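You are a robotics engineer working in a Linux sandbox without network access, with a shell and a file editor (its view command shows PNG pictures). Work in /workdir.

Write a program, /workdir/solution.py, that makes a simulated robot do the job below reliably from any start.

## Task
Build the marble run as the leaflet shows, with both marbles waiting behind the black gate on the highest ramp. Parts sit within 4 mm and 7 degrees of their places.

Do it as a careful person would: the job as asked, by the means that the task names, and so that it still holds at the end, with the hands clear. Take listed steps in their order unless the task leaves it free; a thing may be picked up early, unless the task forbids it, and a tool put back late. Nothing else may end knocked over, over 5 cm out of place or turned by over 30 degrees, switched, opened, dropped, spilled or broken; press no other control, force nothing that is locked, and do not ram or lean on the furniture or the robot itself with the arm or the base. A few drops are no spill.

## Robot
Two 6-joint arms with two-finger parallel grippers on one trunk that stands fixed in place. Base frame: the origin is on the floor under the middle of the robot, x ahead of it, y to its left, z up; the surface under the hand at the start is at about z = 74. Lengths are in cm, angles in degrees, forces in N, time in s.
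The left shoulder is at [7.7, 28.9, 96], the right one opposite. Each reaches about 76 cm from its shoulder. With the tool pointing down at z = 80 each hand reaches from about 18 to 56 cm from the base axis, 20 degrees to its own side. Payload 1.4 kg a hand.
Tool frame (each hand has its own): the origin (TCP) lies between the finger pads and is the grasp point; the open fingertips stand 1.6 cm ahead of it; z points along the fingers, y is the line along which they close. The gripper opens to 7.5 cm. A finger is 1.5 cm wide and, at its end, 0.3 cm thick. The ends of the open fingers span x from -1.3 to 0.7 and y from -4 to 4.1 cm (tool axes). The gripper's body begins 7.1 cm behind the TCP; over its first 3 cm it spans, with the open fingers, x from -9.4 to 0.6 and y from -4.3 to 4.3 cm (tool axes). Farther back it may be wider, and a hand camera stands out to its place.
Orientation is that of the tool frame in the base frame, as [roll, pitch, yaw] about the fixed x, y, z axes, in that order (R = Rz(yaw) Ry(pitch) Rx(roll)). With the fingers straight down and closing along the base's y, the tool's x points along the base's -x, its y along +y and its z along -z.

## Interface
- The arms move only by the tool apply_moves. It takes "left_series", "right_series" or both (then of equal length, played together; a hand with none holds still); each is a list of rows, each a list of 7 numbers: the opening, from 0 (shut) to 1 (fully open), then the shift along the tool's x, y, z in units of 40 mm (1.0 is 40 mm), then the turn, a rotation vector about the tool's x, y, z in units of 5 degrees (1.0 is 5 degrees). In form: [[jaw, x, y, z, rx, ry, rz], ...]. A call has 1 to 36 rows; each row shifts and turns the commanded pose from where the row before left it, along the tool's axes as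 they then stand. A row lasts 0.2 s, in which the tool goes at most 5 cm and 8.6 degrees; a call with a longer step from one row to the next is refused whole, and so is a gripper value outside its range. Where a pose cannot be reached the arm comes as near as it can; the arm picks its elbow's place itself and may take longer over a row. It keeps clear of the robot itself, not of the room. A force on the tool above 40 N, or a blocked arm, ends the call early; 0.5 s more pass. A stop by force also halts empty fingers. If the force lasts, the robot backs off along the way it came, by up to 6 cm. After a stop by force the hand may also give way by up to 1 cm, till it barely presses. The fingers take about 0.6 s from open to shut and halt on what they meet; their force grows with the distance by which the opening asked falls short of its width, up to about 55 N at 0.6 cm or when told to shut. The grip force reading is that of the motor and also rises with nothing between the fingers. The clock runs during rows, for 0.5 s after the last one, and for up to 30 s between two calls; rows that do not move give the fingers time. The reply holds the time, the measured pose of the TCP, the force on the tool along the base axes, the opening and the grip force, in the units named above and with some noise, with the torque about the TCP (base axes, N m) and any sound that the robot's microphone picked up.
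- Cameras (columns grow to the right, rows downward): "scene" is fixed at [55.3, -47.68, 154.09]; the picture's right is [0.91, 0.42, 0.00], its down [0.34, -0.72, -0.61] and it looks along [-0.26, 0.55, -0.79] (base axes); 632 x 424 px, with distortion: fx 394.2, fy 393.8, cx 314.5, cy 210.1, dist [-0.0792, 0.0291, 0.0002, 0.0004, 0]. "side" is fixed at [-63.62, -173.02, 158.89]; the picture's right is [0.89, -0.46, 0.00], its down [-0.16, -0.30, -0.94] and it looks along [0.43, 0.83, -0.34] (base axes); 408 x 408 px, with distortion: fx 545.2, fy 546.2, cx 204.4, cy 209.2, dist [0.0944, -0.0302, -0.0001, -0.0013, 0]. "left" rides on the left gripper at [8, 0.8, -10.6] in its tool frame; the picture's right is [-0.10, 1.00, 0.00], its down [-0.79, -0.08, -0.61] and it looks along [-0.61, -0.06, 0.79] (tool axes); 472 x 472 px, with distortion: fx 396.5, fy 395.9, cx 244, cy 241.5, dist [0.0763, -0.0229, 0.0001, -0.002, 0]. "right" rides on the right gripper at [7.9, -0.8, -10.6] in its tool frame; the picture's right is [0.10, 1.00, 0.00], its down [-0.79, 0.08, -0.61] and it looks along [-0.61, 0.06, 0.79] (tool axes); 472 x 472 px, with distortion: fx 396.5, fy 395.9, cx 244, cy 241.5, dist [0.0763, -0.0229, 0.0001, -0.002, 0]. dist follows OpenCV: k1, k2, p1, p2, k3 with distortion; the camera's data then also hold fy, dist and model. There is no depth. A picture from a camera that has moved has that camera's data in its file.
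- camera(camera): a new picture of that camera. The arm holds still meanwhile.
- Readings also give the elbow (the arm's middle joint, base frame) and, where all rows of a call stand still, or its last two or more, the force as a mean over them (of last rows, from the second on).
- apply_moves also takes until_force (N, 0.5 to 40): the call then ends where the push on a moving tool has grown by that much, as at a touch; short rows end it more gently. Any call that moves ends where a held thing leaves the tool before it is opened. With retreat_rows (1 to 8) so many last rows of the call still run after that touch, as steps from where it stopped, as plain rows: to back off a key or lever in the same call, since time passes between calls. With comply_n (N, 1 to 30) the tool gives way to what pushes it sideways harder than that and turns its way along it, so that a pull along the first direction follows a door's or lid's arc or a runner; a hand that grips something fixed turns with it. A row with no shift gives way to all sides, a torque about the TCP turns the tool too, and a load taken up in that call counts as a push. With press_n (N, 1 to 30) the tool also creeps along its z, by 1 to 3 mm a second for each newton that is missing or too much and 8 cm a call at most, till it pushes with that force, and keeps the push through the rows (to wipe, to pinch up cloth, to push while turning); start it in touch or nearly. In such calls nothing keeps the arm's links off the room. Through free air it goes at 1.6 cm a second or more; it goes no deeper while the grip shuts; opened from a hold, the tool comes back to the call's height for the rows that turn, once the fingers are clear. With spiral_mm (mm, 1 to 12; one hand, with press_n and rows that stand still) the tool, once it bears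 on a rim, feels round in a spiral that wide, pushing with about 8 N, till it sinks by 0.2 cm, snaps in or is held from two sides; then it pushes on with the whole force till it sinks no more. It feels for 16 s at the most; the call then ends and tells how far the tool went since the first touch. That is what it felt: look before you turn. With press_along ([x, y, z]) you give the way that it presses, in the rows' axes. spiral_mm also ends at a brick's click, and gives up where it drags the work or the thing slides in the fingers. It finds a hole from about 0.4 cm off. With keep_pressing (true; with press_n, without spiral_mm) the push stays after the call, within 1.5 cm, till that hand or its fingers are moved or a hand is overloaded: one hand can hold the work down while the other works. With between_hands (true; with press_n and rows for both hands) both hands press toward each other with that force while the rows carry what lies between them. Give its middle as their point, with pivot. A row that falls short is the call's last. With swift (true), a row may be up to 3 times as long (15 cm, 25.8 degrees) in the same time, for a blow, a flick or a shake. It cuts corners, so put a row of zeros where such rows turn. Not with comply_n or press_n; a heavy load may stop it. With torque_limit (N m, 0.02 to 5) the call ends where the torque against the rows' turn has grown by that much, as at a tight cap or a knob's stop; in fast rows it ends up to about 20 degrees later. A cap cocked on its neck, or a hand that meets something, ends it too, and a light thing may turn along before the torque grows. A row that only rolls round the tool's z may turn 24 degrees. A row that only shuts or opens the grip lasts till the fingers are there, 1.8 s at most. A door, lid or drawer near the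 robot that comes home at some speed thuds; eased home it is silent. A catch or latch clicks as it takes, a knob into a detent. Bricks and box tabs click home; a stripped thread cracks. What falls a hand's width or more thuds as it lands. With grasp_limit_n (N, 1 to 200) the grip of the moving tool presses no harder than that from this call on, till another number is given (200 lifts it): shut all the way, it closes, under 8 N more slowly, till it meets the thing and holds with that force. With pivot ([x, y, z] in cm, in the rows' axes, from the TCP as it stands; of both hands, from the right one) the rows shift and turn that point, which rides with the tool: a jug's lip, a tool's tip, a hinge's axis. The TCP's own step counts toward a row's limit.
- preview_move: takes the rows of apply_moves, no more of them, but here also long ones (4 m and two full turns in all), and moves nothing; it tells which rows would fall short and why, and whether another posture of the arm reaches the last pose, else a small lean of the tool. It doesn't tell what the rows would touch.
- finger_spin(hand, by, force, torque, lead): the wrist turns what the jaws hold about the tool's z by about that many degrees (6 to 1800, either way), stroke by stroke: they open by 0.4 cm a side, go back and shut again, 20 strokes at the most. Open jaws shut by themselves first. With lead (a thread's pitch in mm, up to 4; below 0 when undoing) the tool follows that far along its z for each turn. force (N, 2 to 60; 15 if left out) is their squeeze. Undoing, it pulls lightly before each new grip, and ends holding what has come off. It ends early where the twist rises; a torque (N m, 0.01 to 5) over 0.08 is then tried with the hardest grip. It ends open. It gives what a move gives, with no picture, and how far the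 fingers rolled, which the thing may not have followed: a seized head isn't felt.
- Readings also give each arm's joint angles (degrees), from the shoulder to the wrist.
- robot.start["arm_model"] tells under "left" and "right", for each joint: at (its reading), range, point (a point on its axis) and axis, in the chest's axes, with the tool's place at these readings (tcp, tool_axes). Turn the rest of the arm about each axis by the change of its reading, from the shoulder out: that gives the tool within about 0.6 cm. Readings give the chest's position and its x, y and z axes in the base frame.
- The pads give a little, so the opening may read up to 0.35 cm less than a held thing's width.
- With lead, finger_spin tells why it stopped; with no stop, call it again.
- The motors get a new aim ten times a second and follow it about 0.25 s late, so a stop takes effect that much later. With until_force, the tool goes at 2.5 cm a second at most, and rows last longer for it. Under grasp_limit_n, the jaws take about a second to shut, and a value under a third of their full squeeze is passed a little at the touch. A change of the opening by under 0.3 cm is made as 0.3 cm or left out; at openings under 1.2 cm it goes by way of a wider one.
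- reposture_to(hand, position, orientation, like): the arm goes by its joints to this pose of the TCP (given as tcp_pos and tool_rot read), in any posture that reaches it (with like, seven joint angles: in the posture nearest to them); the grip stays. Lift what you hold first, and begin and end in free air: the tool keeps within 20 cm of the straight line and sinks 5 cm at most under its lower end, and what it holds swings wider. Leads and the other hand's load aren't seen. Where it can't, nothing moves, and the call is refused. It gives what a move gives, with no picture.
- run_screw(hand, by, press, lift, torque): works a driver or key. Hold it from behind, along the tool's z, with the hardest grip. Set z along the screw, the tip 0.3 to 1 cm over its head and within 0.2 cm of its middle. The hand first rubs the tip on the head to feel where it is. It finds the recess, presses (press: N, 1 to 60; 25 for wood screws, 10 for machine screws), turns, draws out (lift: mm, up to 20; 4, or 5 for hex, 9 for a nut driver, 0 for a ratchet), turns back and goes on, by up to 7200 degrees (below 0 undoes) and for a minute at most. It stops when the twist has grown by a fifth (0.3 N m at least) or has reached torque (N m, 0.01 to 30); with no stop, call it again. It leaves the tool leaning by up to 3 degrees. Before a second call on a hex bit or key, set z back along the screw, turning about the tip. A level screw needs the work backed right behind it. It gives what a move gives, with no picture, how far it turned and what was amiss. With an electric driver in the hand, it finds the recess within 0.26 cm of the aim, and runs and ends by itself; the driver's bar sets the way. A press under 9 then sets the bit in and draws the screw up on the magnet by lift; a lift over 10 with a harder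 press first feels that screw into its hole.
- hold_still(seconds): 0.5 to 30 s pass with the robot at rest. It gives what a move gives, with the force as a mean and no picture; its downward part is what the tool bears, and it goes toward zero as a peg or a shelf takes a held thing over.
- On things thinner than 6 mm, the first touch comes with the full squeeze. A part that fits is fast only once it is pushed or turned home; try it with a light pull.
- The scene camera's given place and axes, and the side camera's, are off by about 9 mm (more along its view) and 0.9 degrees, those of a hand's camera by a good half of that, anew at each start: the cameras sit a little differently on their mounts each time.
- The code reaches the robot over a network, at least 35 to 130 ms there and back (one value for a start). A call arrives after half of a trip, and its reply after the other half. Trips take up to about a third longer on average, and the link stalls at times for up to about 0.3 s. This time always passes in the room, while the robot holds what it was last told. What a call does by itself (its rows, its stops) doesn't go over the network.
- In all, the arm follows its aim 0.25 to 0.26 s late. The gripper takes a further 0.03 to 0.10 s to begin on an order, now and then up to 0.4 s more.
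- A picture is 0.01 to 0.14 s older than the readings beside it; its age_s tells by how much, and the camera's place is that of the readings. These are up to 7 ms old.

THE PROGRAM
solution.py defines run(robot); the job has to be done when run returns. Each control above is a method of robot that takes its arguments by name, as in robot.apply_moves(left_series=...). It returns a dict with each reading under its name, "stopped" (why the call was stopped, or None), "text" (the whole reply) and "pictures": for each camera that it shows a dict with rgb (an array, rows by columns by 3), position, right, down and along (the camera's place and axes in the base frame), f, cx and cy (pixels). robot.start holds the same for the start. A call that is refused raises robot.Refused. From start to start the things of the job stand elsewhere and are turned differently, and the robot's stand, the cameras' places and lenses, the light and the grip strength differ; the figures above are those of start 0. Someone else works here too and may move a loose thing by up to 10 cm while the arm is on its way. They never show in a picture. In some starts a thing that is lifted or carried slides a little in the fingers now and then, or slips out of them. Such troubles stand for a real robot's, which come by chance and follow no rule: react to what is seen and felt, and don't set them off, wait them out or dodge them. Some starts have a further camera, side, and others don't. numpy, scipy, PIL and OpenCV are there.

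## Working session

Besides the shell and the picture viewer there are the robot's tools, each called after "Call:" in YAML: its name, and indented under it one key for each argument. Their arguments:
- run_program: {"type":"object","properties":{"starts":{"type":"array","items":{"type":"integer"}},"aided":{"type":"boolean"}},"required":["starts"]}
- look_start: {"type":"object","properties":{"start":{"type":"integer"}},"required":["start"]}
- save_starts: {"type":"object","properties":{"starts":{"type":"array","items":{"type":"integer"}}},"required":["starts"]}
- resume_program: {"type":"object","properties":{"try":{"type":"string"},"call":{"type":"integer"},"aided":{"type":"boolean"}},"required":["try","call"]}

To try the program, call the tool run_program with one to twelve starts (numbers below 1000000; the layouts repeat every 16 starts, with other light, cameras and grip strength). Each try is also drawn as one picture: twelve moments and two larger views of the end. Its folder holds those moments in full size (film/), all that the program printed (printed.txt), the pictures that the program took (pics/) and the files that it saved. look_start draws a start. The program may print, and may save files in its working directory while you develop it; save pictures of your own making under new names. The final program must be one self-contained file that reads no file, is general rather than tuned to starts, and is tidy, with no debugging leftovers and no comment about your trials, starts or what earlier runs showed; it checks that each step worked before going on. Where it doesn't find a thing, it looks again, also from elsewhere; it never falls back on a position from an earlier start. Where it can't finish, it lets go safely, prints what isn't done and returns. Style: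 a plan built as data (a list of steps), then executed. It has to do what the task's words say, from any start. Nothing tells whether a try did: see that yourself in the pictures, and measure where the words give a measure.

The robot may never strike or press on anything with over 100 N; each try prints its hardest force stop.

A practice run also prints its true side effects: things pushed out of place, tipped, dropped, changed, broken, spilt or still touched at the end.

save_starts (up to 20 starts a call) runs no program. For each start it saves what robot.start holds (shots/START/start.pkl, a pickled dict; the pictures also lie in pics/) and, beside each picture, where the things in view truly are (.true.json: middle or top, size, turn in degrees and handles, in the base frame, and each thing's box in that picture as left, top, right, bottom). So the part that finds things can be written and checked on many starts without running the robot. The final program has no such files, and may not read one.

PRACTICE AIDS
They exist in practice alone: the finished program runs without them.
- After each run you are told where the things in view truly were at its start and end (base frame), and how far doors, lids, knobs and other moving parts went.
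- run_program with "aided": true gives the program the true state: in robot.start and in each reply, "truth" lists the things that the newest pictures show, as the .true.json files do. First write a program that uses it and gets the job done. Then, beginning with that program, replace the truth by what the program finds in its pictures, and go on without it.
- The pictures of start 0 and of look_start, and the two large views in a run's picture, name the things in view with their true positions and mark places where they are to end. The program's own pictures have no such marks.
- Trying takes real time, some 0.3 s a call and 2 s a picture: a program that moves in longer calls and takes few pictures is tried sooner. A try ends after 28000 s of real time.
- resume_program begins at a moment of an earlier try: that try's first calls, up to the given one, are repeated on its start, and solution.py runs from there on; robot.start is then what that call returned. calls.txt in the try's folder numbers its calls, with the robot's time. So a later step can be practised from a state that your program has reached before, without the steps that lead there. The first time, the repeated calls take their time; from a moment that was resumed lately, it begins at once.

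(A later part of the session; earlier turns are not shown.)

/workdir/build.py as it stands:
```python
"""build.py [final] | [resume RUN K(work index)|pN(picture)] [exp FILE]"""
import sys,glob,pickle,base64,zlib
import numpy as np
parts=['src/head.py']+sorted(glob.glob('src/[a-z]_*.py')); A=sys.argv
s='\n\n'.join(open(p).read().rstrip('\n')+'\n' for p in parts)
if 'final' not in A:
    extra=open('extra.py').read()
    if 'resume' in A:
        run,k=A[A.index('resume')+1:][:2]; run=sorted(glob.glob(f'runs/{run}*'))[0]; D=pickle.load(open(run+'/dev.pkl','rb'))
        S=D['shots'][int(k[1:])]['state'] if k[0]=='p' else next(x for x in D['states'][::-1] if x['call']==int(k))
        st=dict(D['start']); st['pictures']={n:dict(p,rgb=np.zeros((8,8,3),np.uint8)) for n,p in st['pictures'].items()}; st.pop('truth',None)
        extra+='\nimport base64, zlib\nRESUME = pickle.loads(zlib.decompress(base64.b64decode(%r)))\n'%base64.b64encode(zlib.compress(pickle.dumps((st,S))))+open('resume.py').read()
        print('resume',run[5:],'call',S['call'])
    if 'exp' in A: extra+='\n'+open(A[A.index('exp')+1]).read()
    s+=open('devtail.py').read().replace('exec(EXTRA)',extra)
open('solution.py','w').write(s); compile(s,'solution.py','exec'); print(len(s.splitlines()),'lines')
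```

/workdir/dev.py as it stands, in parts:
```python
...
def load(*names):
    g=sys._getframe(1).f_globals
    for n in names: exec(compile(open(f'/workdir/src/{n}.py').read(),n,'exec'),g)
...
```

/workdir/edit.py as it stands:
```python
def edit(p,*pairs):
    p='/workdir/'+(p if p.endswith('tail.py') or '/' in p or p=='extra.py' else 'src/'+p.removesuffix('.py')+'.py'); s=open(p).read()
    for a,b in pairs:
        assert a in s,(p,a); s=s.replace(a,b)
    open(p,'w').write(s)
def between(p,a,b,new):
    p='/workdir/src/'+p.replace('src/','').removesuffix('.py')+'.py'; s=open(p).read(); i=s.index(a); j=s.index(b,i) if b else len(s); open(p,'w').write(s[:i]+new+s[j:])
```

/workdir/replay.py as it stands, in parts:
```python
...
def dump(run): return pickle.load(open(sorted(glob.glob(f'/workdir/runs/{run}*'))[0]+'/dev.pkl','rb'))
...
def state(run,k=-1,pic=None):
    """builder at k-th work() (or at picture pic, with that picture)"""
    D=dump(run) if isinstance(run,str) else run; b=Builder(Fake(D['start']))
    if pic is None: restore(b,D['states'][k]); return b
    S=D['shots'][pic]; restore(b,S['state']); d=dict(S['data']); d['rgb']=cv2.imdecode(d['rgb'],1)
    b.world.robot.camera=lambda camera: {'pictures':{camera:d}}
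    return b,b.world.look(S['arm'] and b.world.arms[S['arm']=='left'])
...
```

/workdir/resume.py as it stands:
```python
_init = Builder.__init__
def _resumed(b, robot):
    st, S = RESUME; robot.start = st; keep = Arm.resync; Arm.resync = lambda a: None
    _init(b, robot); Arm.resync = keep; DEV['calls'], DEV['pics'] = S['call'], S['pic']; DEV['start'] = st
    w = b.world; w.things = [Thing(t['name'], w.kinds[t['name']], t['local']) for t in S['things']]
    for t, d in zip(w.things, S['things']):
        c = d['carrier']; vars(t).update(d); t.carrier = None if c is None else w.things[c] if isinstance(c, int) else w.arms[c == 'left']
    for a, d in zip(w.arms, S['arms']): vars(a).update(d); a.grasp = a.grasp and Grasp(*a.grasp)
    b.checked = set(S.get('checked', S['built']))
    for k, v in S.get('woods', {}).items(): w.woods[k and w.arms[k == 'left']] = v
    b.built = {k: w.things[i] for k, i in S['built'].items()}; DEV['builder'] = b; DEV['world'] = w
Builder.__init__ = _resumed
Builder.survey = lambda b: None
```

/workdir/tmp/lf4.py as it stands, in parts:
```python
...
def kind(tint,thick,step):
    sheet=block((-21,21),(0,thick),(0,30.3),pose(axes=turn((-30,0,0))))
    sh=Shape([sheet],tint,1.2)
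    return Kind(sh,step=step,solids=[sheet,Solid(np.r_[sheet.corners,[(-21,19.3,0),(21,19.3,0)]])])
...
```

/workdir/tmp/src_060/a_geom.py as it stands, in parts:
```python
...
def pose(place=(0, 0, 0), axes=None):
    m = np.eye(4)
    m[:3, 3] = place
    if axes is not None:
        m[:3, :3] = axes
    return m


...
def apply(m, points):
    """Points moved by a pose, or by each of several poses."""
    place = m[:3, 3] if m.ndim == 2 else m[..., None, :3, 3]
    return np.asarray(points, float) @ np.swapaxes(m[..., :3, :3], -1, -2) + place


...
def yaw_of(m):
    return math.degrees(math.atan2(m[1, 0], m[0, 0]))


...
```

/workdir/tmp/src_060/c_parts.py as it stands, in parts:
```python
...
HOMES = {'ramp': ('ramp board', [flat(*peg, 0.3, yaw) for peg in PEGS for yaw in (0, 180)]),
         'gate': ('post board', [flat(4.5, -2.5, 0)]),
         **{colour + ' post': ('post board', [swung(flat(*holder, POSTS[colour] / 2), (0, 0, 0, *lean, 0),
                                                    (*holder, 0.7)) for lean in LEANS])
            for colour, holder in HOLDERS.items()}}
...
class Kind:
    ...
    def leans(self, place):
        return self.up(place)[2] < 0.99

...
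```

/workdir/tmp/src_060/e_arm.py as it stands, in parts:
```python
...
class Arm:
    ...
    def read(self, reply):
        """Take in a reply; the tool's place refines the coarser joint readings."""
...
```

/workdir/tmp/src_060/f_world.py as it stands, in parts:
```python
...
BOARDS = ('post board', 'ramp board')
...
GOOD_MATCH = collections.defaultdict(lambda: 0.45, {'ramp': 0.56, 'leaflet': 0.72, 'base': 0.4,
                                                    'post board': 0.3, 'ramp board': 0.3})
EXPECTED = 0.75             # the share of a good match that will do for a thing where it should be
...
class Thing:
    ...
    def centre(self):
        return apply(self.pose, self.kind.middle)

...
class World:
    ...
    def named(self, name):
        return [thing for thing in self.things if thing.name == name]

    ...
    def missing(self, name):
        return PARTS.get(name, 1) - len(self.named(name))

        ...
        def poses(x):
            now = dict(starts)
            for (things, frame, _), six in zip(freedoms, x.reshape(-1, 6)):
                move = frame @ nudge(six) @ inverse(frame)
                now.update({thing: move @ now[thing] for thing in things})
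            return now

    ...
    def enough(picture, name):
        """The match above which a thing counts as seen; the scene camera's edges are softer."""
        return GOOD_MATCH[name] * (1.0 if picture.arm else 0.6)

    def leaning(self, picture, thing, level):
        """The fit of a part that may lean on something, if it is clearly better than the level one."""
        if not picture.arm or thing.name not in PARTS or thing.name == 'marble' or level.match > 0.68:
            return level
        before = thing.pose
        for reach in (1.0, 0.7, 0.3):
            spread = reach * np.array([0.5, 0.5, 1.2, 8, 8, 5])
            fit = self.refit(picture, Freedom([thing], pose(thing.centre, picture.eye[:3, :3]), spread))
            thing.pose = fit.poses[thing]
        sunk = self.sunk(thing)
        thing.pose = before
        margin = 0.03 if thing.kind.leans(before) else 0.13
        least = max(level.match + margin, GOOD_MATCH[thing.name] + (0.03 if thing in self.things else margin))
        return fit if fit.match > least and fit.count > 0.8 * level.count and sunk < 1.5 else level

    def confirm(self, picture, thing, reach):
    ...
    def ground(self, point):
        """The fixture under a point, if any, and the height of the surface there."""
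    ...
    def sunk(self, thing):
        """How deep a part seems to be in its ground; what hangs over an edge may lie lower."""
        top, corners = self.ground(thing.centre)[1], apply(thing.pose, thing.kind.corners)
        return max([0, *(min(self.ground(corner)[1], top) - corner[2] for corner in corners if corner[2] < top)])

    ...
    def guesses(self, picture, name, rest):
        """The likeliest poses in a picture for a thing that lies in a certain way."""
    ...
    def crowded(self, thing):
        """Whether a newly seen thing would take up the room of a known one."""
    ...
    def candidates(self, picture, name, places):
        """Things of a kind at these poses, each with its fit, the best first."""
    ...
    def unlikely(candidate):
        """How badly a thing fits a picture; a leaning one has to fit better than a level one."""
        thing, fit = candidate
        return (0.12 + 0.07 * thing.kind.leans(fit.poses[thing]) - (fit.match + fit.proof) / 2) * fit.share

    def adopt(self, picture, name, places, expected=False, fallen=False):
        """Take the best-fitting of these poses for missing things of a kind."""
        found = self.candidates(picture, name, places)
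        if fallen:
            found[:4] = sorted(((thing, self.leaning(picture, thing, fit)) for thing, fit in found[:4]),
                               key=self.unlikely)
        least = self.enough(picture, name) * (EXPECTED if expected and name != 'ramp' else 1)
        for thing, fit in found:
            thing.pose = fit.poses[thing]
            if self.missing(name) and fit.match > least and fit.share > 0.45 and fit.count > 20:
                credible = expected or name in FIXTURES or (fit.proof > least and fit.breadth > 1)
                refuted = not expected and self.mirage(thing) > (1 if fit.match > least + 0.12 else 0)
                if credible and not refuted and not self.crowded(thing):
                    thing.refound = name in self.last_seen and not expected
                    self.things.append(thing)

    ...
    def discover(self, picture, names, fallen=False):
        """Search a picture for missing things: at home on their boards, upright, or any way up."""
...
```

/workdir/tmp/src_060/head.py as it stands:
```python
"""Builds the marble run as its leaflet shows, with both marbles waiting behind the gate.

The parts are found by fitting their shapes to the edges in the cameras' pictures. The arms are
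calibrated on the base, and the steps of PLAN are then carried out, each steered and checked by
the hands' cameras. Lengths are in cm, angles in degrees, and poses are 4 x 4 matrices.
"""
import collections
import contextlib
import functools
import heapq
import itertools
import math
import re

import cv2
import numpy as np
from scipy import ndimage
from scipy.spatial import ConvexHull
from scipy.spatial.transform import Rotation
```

View /workdir/tmp/m.png

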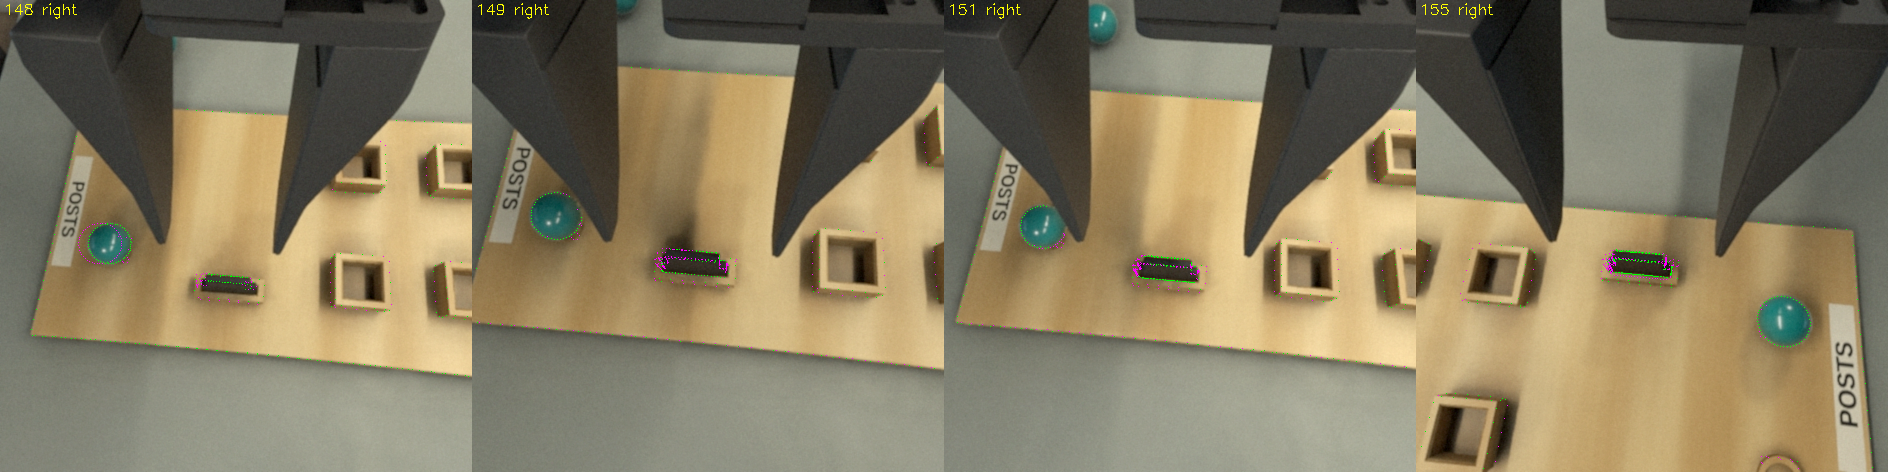

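```bash
cd /workdir && python3 view.py 060_start210149 2 1.6 8:all 119 && cp tmp/m.png tmp/m1.png; python3 view.py 060_start294668 2 1.5 15 100; ./lg 060_start210149 | grep -E "gate" | head -20 | cut -c1-150
```

```text
8; right; post  0.68/283; post  0.41/257; post  0.33/265; post  0.20/338; post  0.12/311; post  0.23/227; post  0.12/238; post  0.07/239; post  0.08/217; post  0.07/301; green 0.05/179; green 0.65/156; green 0.66/156; green 0.66/156
119; right; gate 0.34/65
15; left; ramp  0.53/176; ramp 0.61/406; ramp 0.75/441; ramp 0.76/488; ramp 0.81/245
100; left; ramp 0.64/489; ramp 0.38/531; ramp 0.52/464
[45c 16p 43s] ASTRAY gate [37.24 -1.18 76.8] doubt .5
[73c 26p 50s] ASTRAY gate [37.24 -1.18 76.8] doubt .5
[101c 34p 58s] ASTRAY gate [37.24 -1.18 76.8] doubt .5
[146c 51p 65s] ASTRAY gate [37.24 -1.18 76.8] doubt .5
[175c 60p 74s] ASTRAY gate [37.24 -1.18 76.8] doubt .5
[223c 77p 84s] ASTRAY gate [37.24 -1.18 76.8] doubt .5
[257c 88p 97s] ASTRAY gate [37.24 -1.18 76.8] doubt .5
[284c 96p 103s] ASTRAY gate [37.24 -1.18 76.8] doubt .5
[321c 110p 116s] ASTRAY gate [37.24 -1.18 76.8] doubt .5
[348c 118p 120s] WORK gate
[348c 118p 120s] ASTRAY gate [37.24 -1.18 76.8] doubt .5
[348c 118p 121s] route gate [37.24 -1.18 76.8] None
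[348c 118p 121s] route gate [37.24 -1.18 76.8] None
[434c 118p 122s] route gate [37.24 -1.18 76.8] None
[434c 118p 122s] TROUBLE no direct way to bring a gate to its place
[434c 118p 122s] WORK gate
[437c 119p 123s] ASTRAY gate [37.24 -1.18 76.8] doubt .7
[437c 119p 123s] route gate [37.24 -1.18 76.8] None
[437c 119p 124s] route gate [37.24 -1.18 76.8] None
[501c 119p 125s] route gate [37.24 -1.18 76.8] None
```

View /workdir/tmp/m1.png

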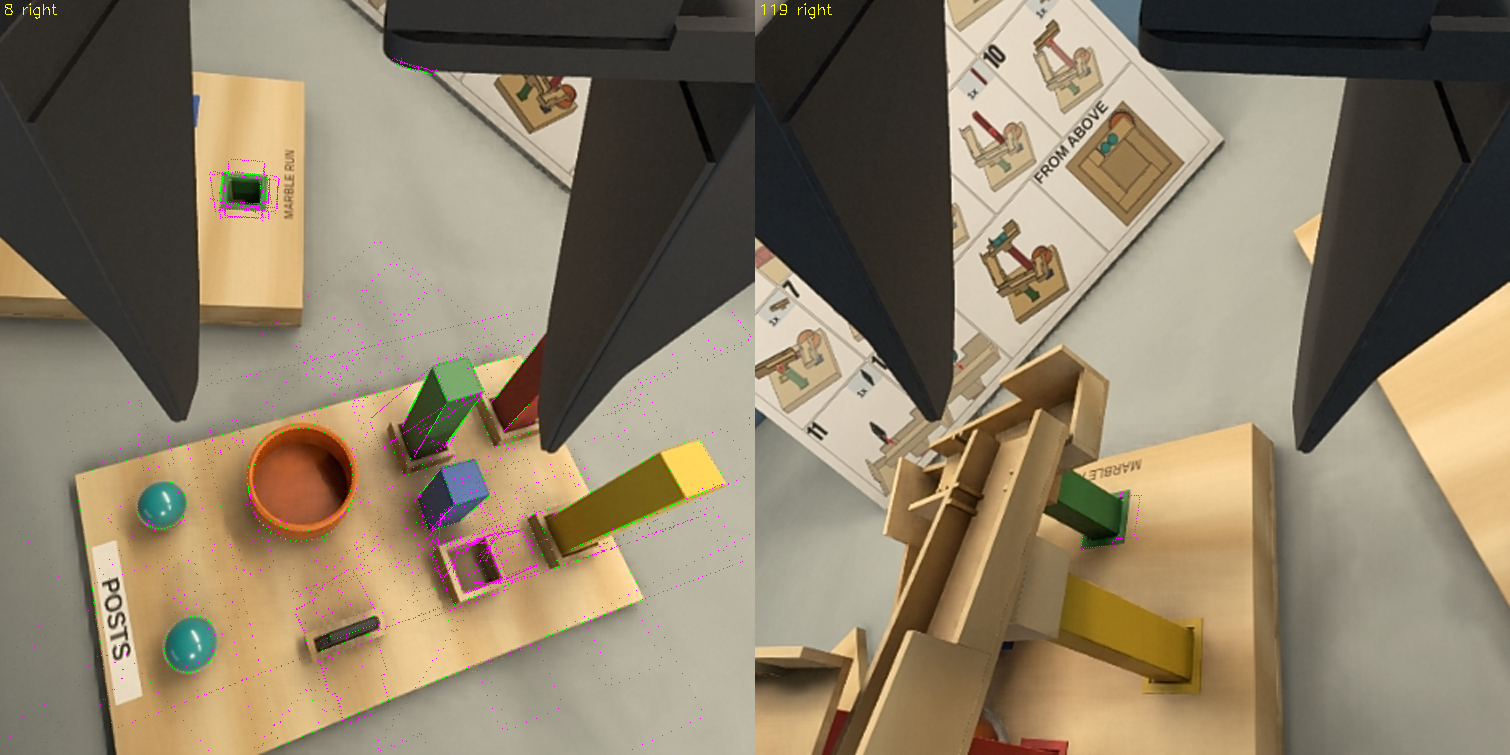

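View /workdir/tmp/m.png

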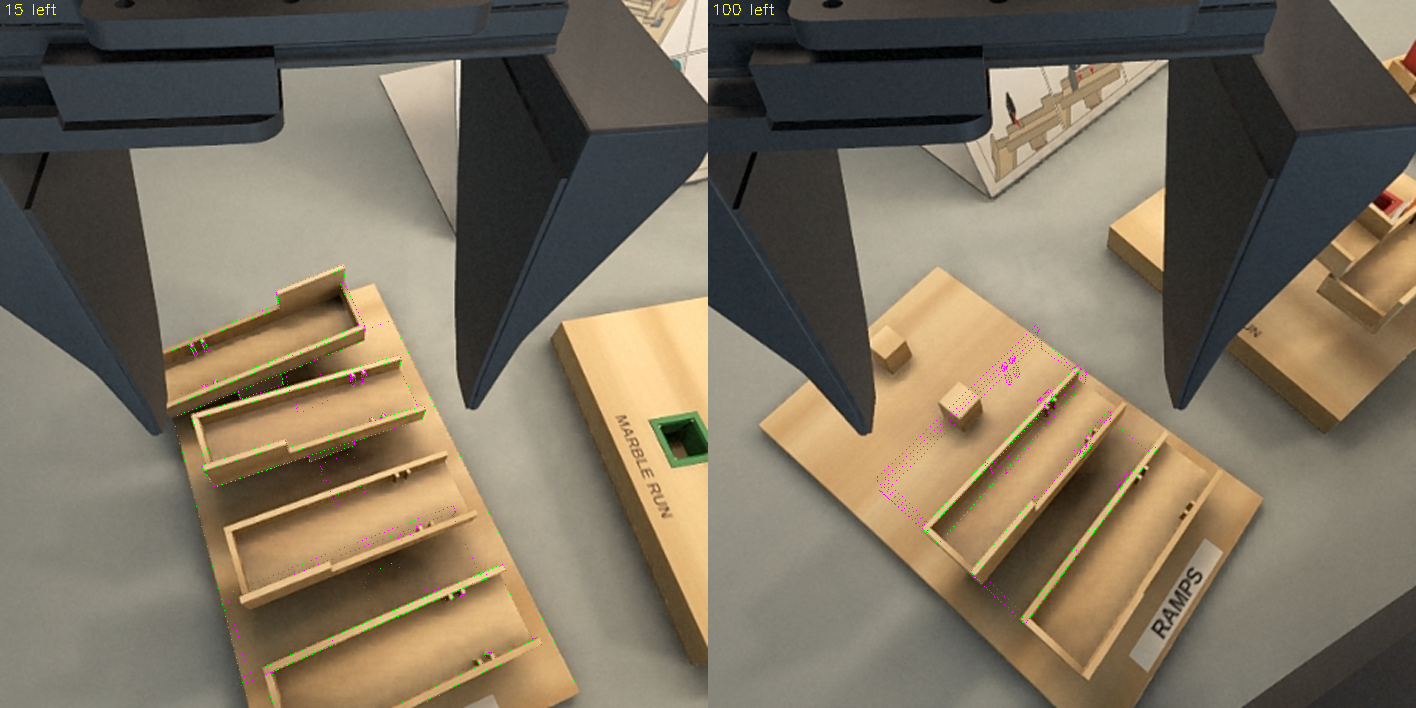

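```bash
cd /workdir && cat > tmp/q1.py <<'EOF'
from replay import *
D=dump('060_start294668')
b,p=state(D,pic=15); w=b.world
known=w.named('ramp board'); print(known[0].centre.round(1), known[0].doubt)
w.things=[t for t in w.things if t not in known]
places=[known[0].pose]+list(w.guesses(p,'ramp board',known[0].kind.rests[0]))
for t,f in w.candidates(p,'ramp board',places)[:6]:
    print(t.centre.round(1), round(yaw_of(t.pose)), round(f.match,2), round(f.proof,2), round(f.share,2), f.count, round(w.unlikely((t,f)),3))
t,f=w.candidates(p,'ramp board',places[:1])[0]; print('known',t.centre.round(1), round(f.match,2), round(f.proof,2), round(f.share,2), f.count, round(w.unlikely((t,f)),3))
D=dump('060_start210149')
b,p=state(D,pic=8); w=b.world
for f in D['shots'][8]['fits']:
    if f['names']==['gate'] or f['names']==('gate',): print('gate',f['poses'][0][:3,3].round(1),round(f['match'],2),f['count'])
EOF
python3 -c "exec(open('tmp/q1.py').read())" 2>&1 | head -40
```

```text
[33.  20.3 75.6] 1.2
[29.6 19.4 75.4] -69 0.53 0.53 0.66 176 -0.272
[38.7 23.  75.5] -69 0.42 0.42 0.89 262 -0.269
[32.9 20.7 75.5] -68 0.47 0.47 0.75 198 -0.26
[33.  20.8 75.4] -68 0.46 0.46 0.75 197 -0.255
[26.2 18.1 75.4] -69 0.51 0.51 0.57 151 -0.225
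[39.  23.1 75.4] -69 0.36 0.36 0.89 262 -0.217
known [32.9 20.7 75.5] 0.47 0.47 0.75 198 -0.26
gate [ 29.6 -28.2  74.9] 0.84 41
gate [38.2 -1.9 76.8] 0.31 70
gate [38.   0.1 76.8] 0.6 90
gate [39.2 -2.3 76.8] 0.5 88
gate [36.8 -2.2 76.8] 0.13 128
gate [35.3 -0.5 76.8] 0.13 89
gate [35.9 -0.5 76.7] 0.23 89
gate [36.3 -3.2 76.8] 0.48 88
gate [ 42.3 -19.5  75.1] 0.94 23
gate [38.1  0.4 76.4] 0.71 82
gate [56.8  9.2 74.2] 0.59 58
gate [ 38.6 -21.7  75. ] 0.74 21
gate [ 29.5 -28.3  75.1] 0.0 77
gate [57.   6.6 74.2] 0.52 49
gate [ 31.5 -27.1  75.1] 0.0 64
```

```bash
cd /workdir && cat > tmp/q2.py <<'EOF'
from replay import *
D=dump('060_start210149')
b,p=state(D,pic=8); w=b.world
known=w.named('post board'); w.things=[t for t in w.things if t not in known]; w.discover(p,['post board'])
bd=w.named('post board')[0]
for t,f in w.candidates(p,'gate',[bd.pose@h for h in HOMES['gate'][1]]): print('home gate',t.centre.round(1),round(f.match,2),round(f.share,2),f.count,w.crowded(t))
import os
for run in sorted(glob.glob('runs/05[689]_*')+glob.glob('runs/060_*')):
    if not os.path.exists(run+'/dev.pkl'): continue
    D=pickle.load(open(run+'/dev.pkl','rb')); S=D['shots']; out=[]
    for n in range(8,24):
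        if n in S and n+1 in S:
            a=[t for t in S[n]['things'] if t[0]=='ramp']; c=[t for t in S[n+1]['things'] if t[0]=='ramp']
            if len(c)>len(a):
                for t in c:
                    m=[f['match'] for f in S[n]['fits'] if list(f['names'])==['ramp'] and np.linalg.norm(f['poses'][0][:3,3]-t[1][:3,3])<0.01]
                    if m: out.append(f'{n}:{m[0]:.2f}')
    print(run[5:],*out)
EOF
time python3 -c "exec(open('tmp/q2.py').read())" 2>&1 | head -60
```

```text
home gate [ 29.6 -28.2  76.8] 0.84 0.3 41 False
056_start256 15:0.72 15:0.70 15:0.62
056_start257
056_start259
056_start261
056_start264 15:0.73 15:0.73 15:0.74 15:0.63
056_start265 15:0.73 15:0.72 15:0.64
056_start267 15:0.79 15:0.77 15:0.80 15:0.65
056_start268 15:0.78 15:0.85 15:0.81 15:0.74
056_start270 15:0.77 15:0.72 15:0.76 19:0.82
058_start108513 15:0.81 15:0.76 15:0.64
058_start15344 15:0.77 15:0.76 15:0.81 15:0.70
058_start260148
058_start263047
058_start400861 20:0.69 20:0.68 20:0.75 20:0.65
058_start493442 15:0.74 15:0.73 15:0.65 15:0.71
058_start571769 15:0.75 15:0.75 15:0.66 15:0.80
058_start603414 15:0.72 15:0.72 15:0.73
058_start768303
058_start912227 15:0.74 15:0.75 15:0.65
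059_start192517 15:0.73 15:0.68 15:0.66 15:0.85
059_start228858 15:0.73 15:0.73 15:0.71 15:0.65
059_start294668 15:0.77 15:0.84 15:0.81 15:0.76
059_start304948
059_start330486 15:0.76 15:0.75 15:0.73 15:0.57
059_start429582 15:0.77 17:0.74 17:0.78 17:0.77 18:0.81
059_start567008 14:0.74 14:0.74 14:0.66 14:0.79
059_start804520 15:0.78 15:0.77 15:0.79 15:0.63
059_start911195 14:0.78 14:0.77 14:0.81 14:0.61
059_start916387 15:0.79 15:0.76 15:0.64
060_start176168 13:0.74 13:0.72 13:0.65 13:0.71
060_start210149 15:0.79 15:0.75 15:0.77 15:0.64
060_start216329 15:0.73 15:0.72 15:0.63
060_start264684 13:0.78 13:0.83 13:0.73 13:0.77
060_start294668 15:0.61 15:0.76 15:0.75 15:0.81
060_start314908 15:0.79 15:0.73 15:0.79 15:0.71
060_start657719 15:0.75 15:0.71 15:0.73 18:0.64
060_start712362 15:0.69 15:0.67 15:0.69 15:0.60
060_start740508 15:0.76 15:0.82 15:0.78 15:0.72
060_start920283 15:0.73 15:0.80 15:0.68 15:0.67
real	0m9.235s
user	0m6.806s
sys	0m2.237s
```

```bash
cd /workdir && cat > tmp/e62.py <<'EOF'
from edit import *
edit('f_world', ("""        sunk = self.sunk(thing)
        thing.pose = before
        margin = 0.03 if thing.kind.leans(before) else 0.13
        least = max(level.match + margin, GOOD_MATCH[thing.name] + (0.03 if thing in self.things else margin))
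        return fit if fit.match > least and fit.count > 0.8 * level.count and sunk < 1.5 else level
""", """        aloft = apply(thing.pose, thing.kind.corners)[:, 2].min() - self.ground(thing.centre)[1]
        borne = self.sunk(thing) < 1.5 and (aloft < 1.2 or thing.name in self.last_seen)
        thing.pose = before
        margin = 0.03 if thing.kind.leans(before) else 0.13
        least = max(level.match + margin, GOOD_MATCH[thing.name] + (0.03 if thing in self.things else margin))
        return fit if borne and fit.match > least and fit.count > 0.8 * level.count else level
"""), ("""        least = self.enough(picture, name) * (EXPECTED if expected and name != 'ramp' else 1)
        for thing, fit in found:
            thing.pose = fit.poses[thing]
            if self.missing(name) and fit.match > least and fit.share > 0.45 and fit.count > 20:
""", """        lenience, share = (EXPECTED, 0.25) if expected and name != 'ramp' else (1, 0.45)
        least = lenience * self.enough(picture, name)
        for thing, fit in found:
            thing.pose = fit.poses[thing]
            if self.missing(name) and fit.match > least and fit.share > share and fit.count > 20:
"""))
EOF
python3 -c "exec(open('tmp/e62.py').read())"
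cat > tmp/q3.py <<'EOF'
from replay import *
import os
for run in sorted(glob.glob('runs/05[3-9]_*')+glob.glob('runs/060_*')):
    if not os.path.exists(run+'/dev.pkl'): continue
    D=pickle.load(open(run+'/dev.pkl','rb')); S=D['shots']
    for name in BOARDS:
        def ctr(n): 
            t=[t for t in S[n]['things'] if t[0]==name]; return t[0][1][:3,3] if t else None
        ns=[n for n in range(3,26) if n in S and S[n]['arm'] and sum(list(f['names'])==[name] for f in S[n]['fits'])>3]
        if not ns: print(run[5:],name,'no inspect'); continue
        n=ns[0]; a,c=ctr(n),ctr(n+1); last=[t for t in D['end'] if t[0]==name][0][1][:3,3]
        if a is None or c is None: print(run[5:],name,'unknown',a,c); continue
        da,dc=np.linalg.norm((a-last)[:2]),np.linalg.norm((c-last)[:2])
        if da>2 or dc>2: print(run[5:],name,n,f'scene off {da:.1f} hand off {dc:.1f}')
EOF
time python3 -c "exec(open('tmp/q3.py').read())" 2>&1 | head -60
```

```text
053_start193 ramp board 15 scene off 4.1 hand off 0.2
053_start194 ramp board 15 scene off 4.0 hand off 0.2
053_start195 ramp board 15 scene off 4.2 hand off 0.4
053_start199 ramp board 15 scene off 3.3 hand off 0.4
053_start200 ramp board 15 scene off 4.7 hand off 0.2
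053_start202 ramp board 15 scene off 4.3 hand off 0.5
054_start228 ramp board 15 scene off 3.9 hand off 0.1
054_start229 post board no inspect
054_start229 ramp board no inspect
054_start233 ramp board 15 scene off 4.6 hand off 0.2
054_start235 ramp board 15 scene off 3.3 hand off 0.2
055_start229 post board 10 scene off 8.5 hand off 0.3
055_start229 ramp board 17 scene off 7.5 hand off 0.2
055_start240 ramp board 15 scene off 8.6 hand off 0.4
055_start242 ramp board 15 scene off 4.8 hand off 0.1
055_start245 ramp board 15 scene off 6.2 hand off 0.0
055_start247 ramp board 14 scene off 4.3 hand off 0.3
055_start248 ramp board 15 scene off 3.9 hand off 0.3
056_start257 ramp board 15 scene off 4.0 hand off 0.2
056_start259 ramp board 15 scene off 4.3 hand off 0.2
056_start264 ramp board 15 scene off 4.7 hand off 0.1
056_start265 ramp board 15 scene off 4.1 hand off 0.0
058_start108513 ramp board 15 scene off 4.2 hand off 0.0
058_start260148 ramp board 15 scene off 4.1 hand off 0.0
058_start493442 ramp board 15 scene off 4.1 hand off 0.3
058_start571769 ramp board 15 scene off 4.1 hand off 0.1
058_start603414 ramp board 15 scene off 4.0 hand off 0.2
058_start912227 ramp board 15 scene off 3.0 hand off 0.4
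059_start228858 ramp board 15 scene off 4.0 hand off 0.3
059_start304948 ramp board 15 scene off 4.0 hand off 0.1
059_start429582 ramp board 15 scene off 2.1 hand off 0.3
059_start567008 ramp board 14 scene off 2.9 hand off 0.4
059_start804520 ramp board 15 scene off 4.2 hand off 0.1
059_start911195 ramp board 14 scene off 3.1 hand off 0.2
059_start916387 ramp board 15 scene off 3.2 hand off 0.3
060_start176168 ramp board 13 scene off 3.9 hand off 0.1
060_start210149 ramp board 15 scene off 4.0 hand off 0.4
060_start216329 ramp board 15 scene off 4.2 hand off 0.2
060_start294668 ramp board 15 scene off 0.2 hand off 3.3
060_start657719 ramp board 15 scene off 6.5 hand off 0.2
060_start712362 ramp board 15 scene off 4.1 hand off 0.2
real	0m7.537s
user	0m5.279s
sys	0m2.022s
```

```bash
cd /workdir && python3 build.py && cp -r src tmp/src_061
```

```text
3042 lines
```

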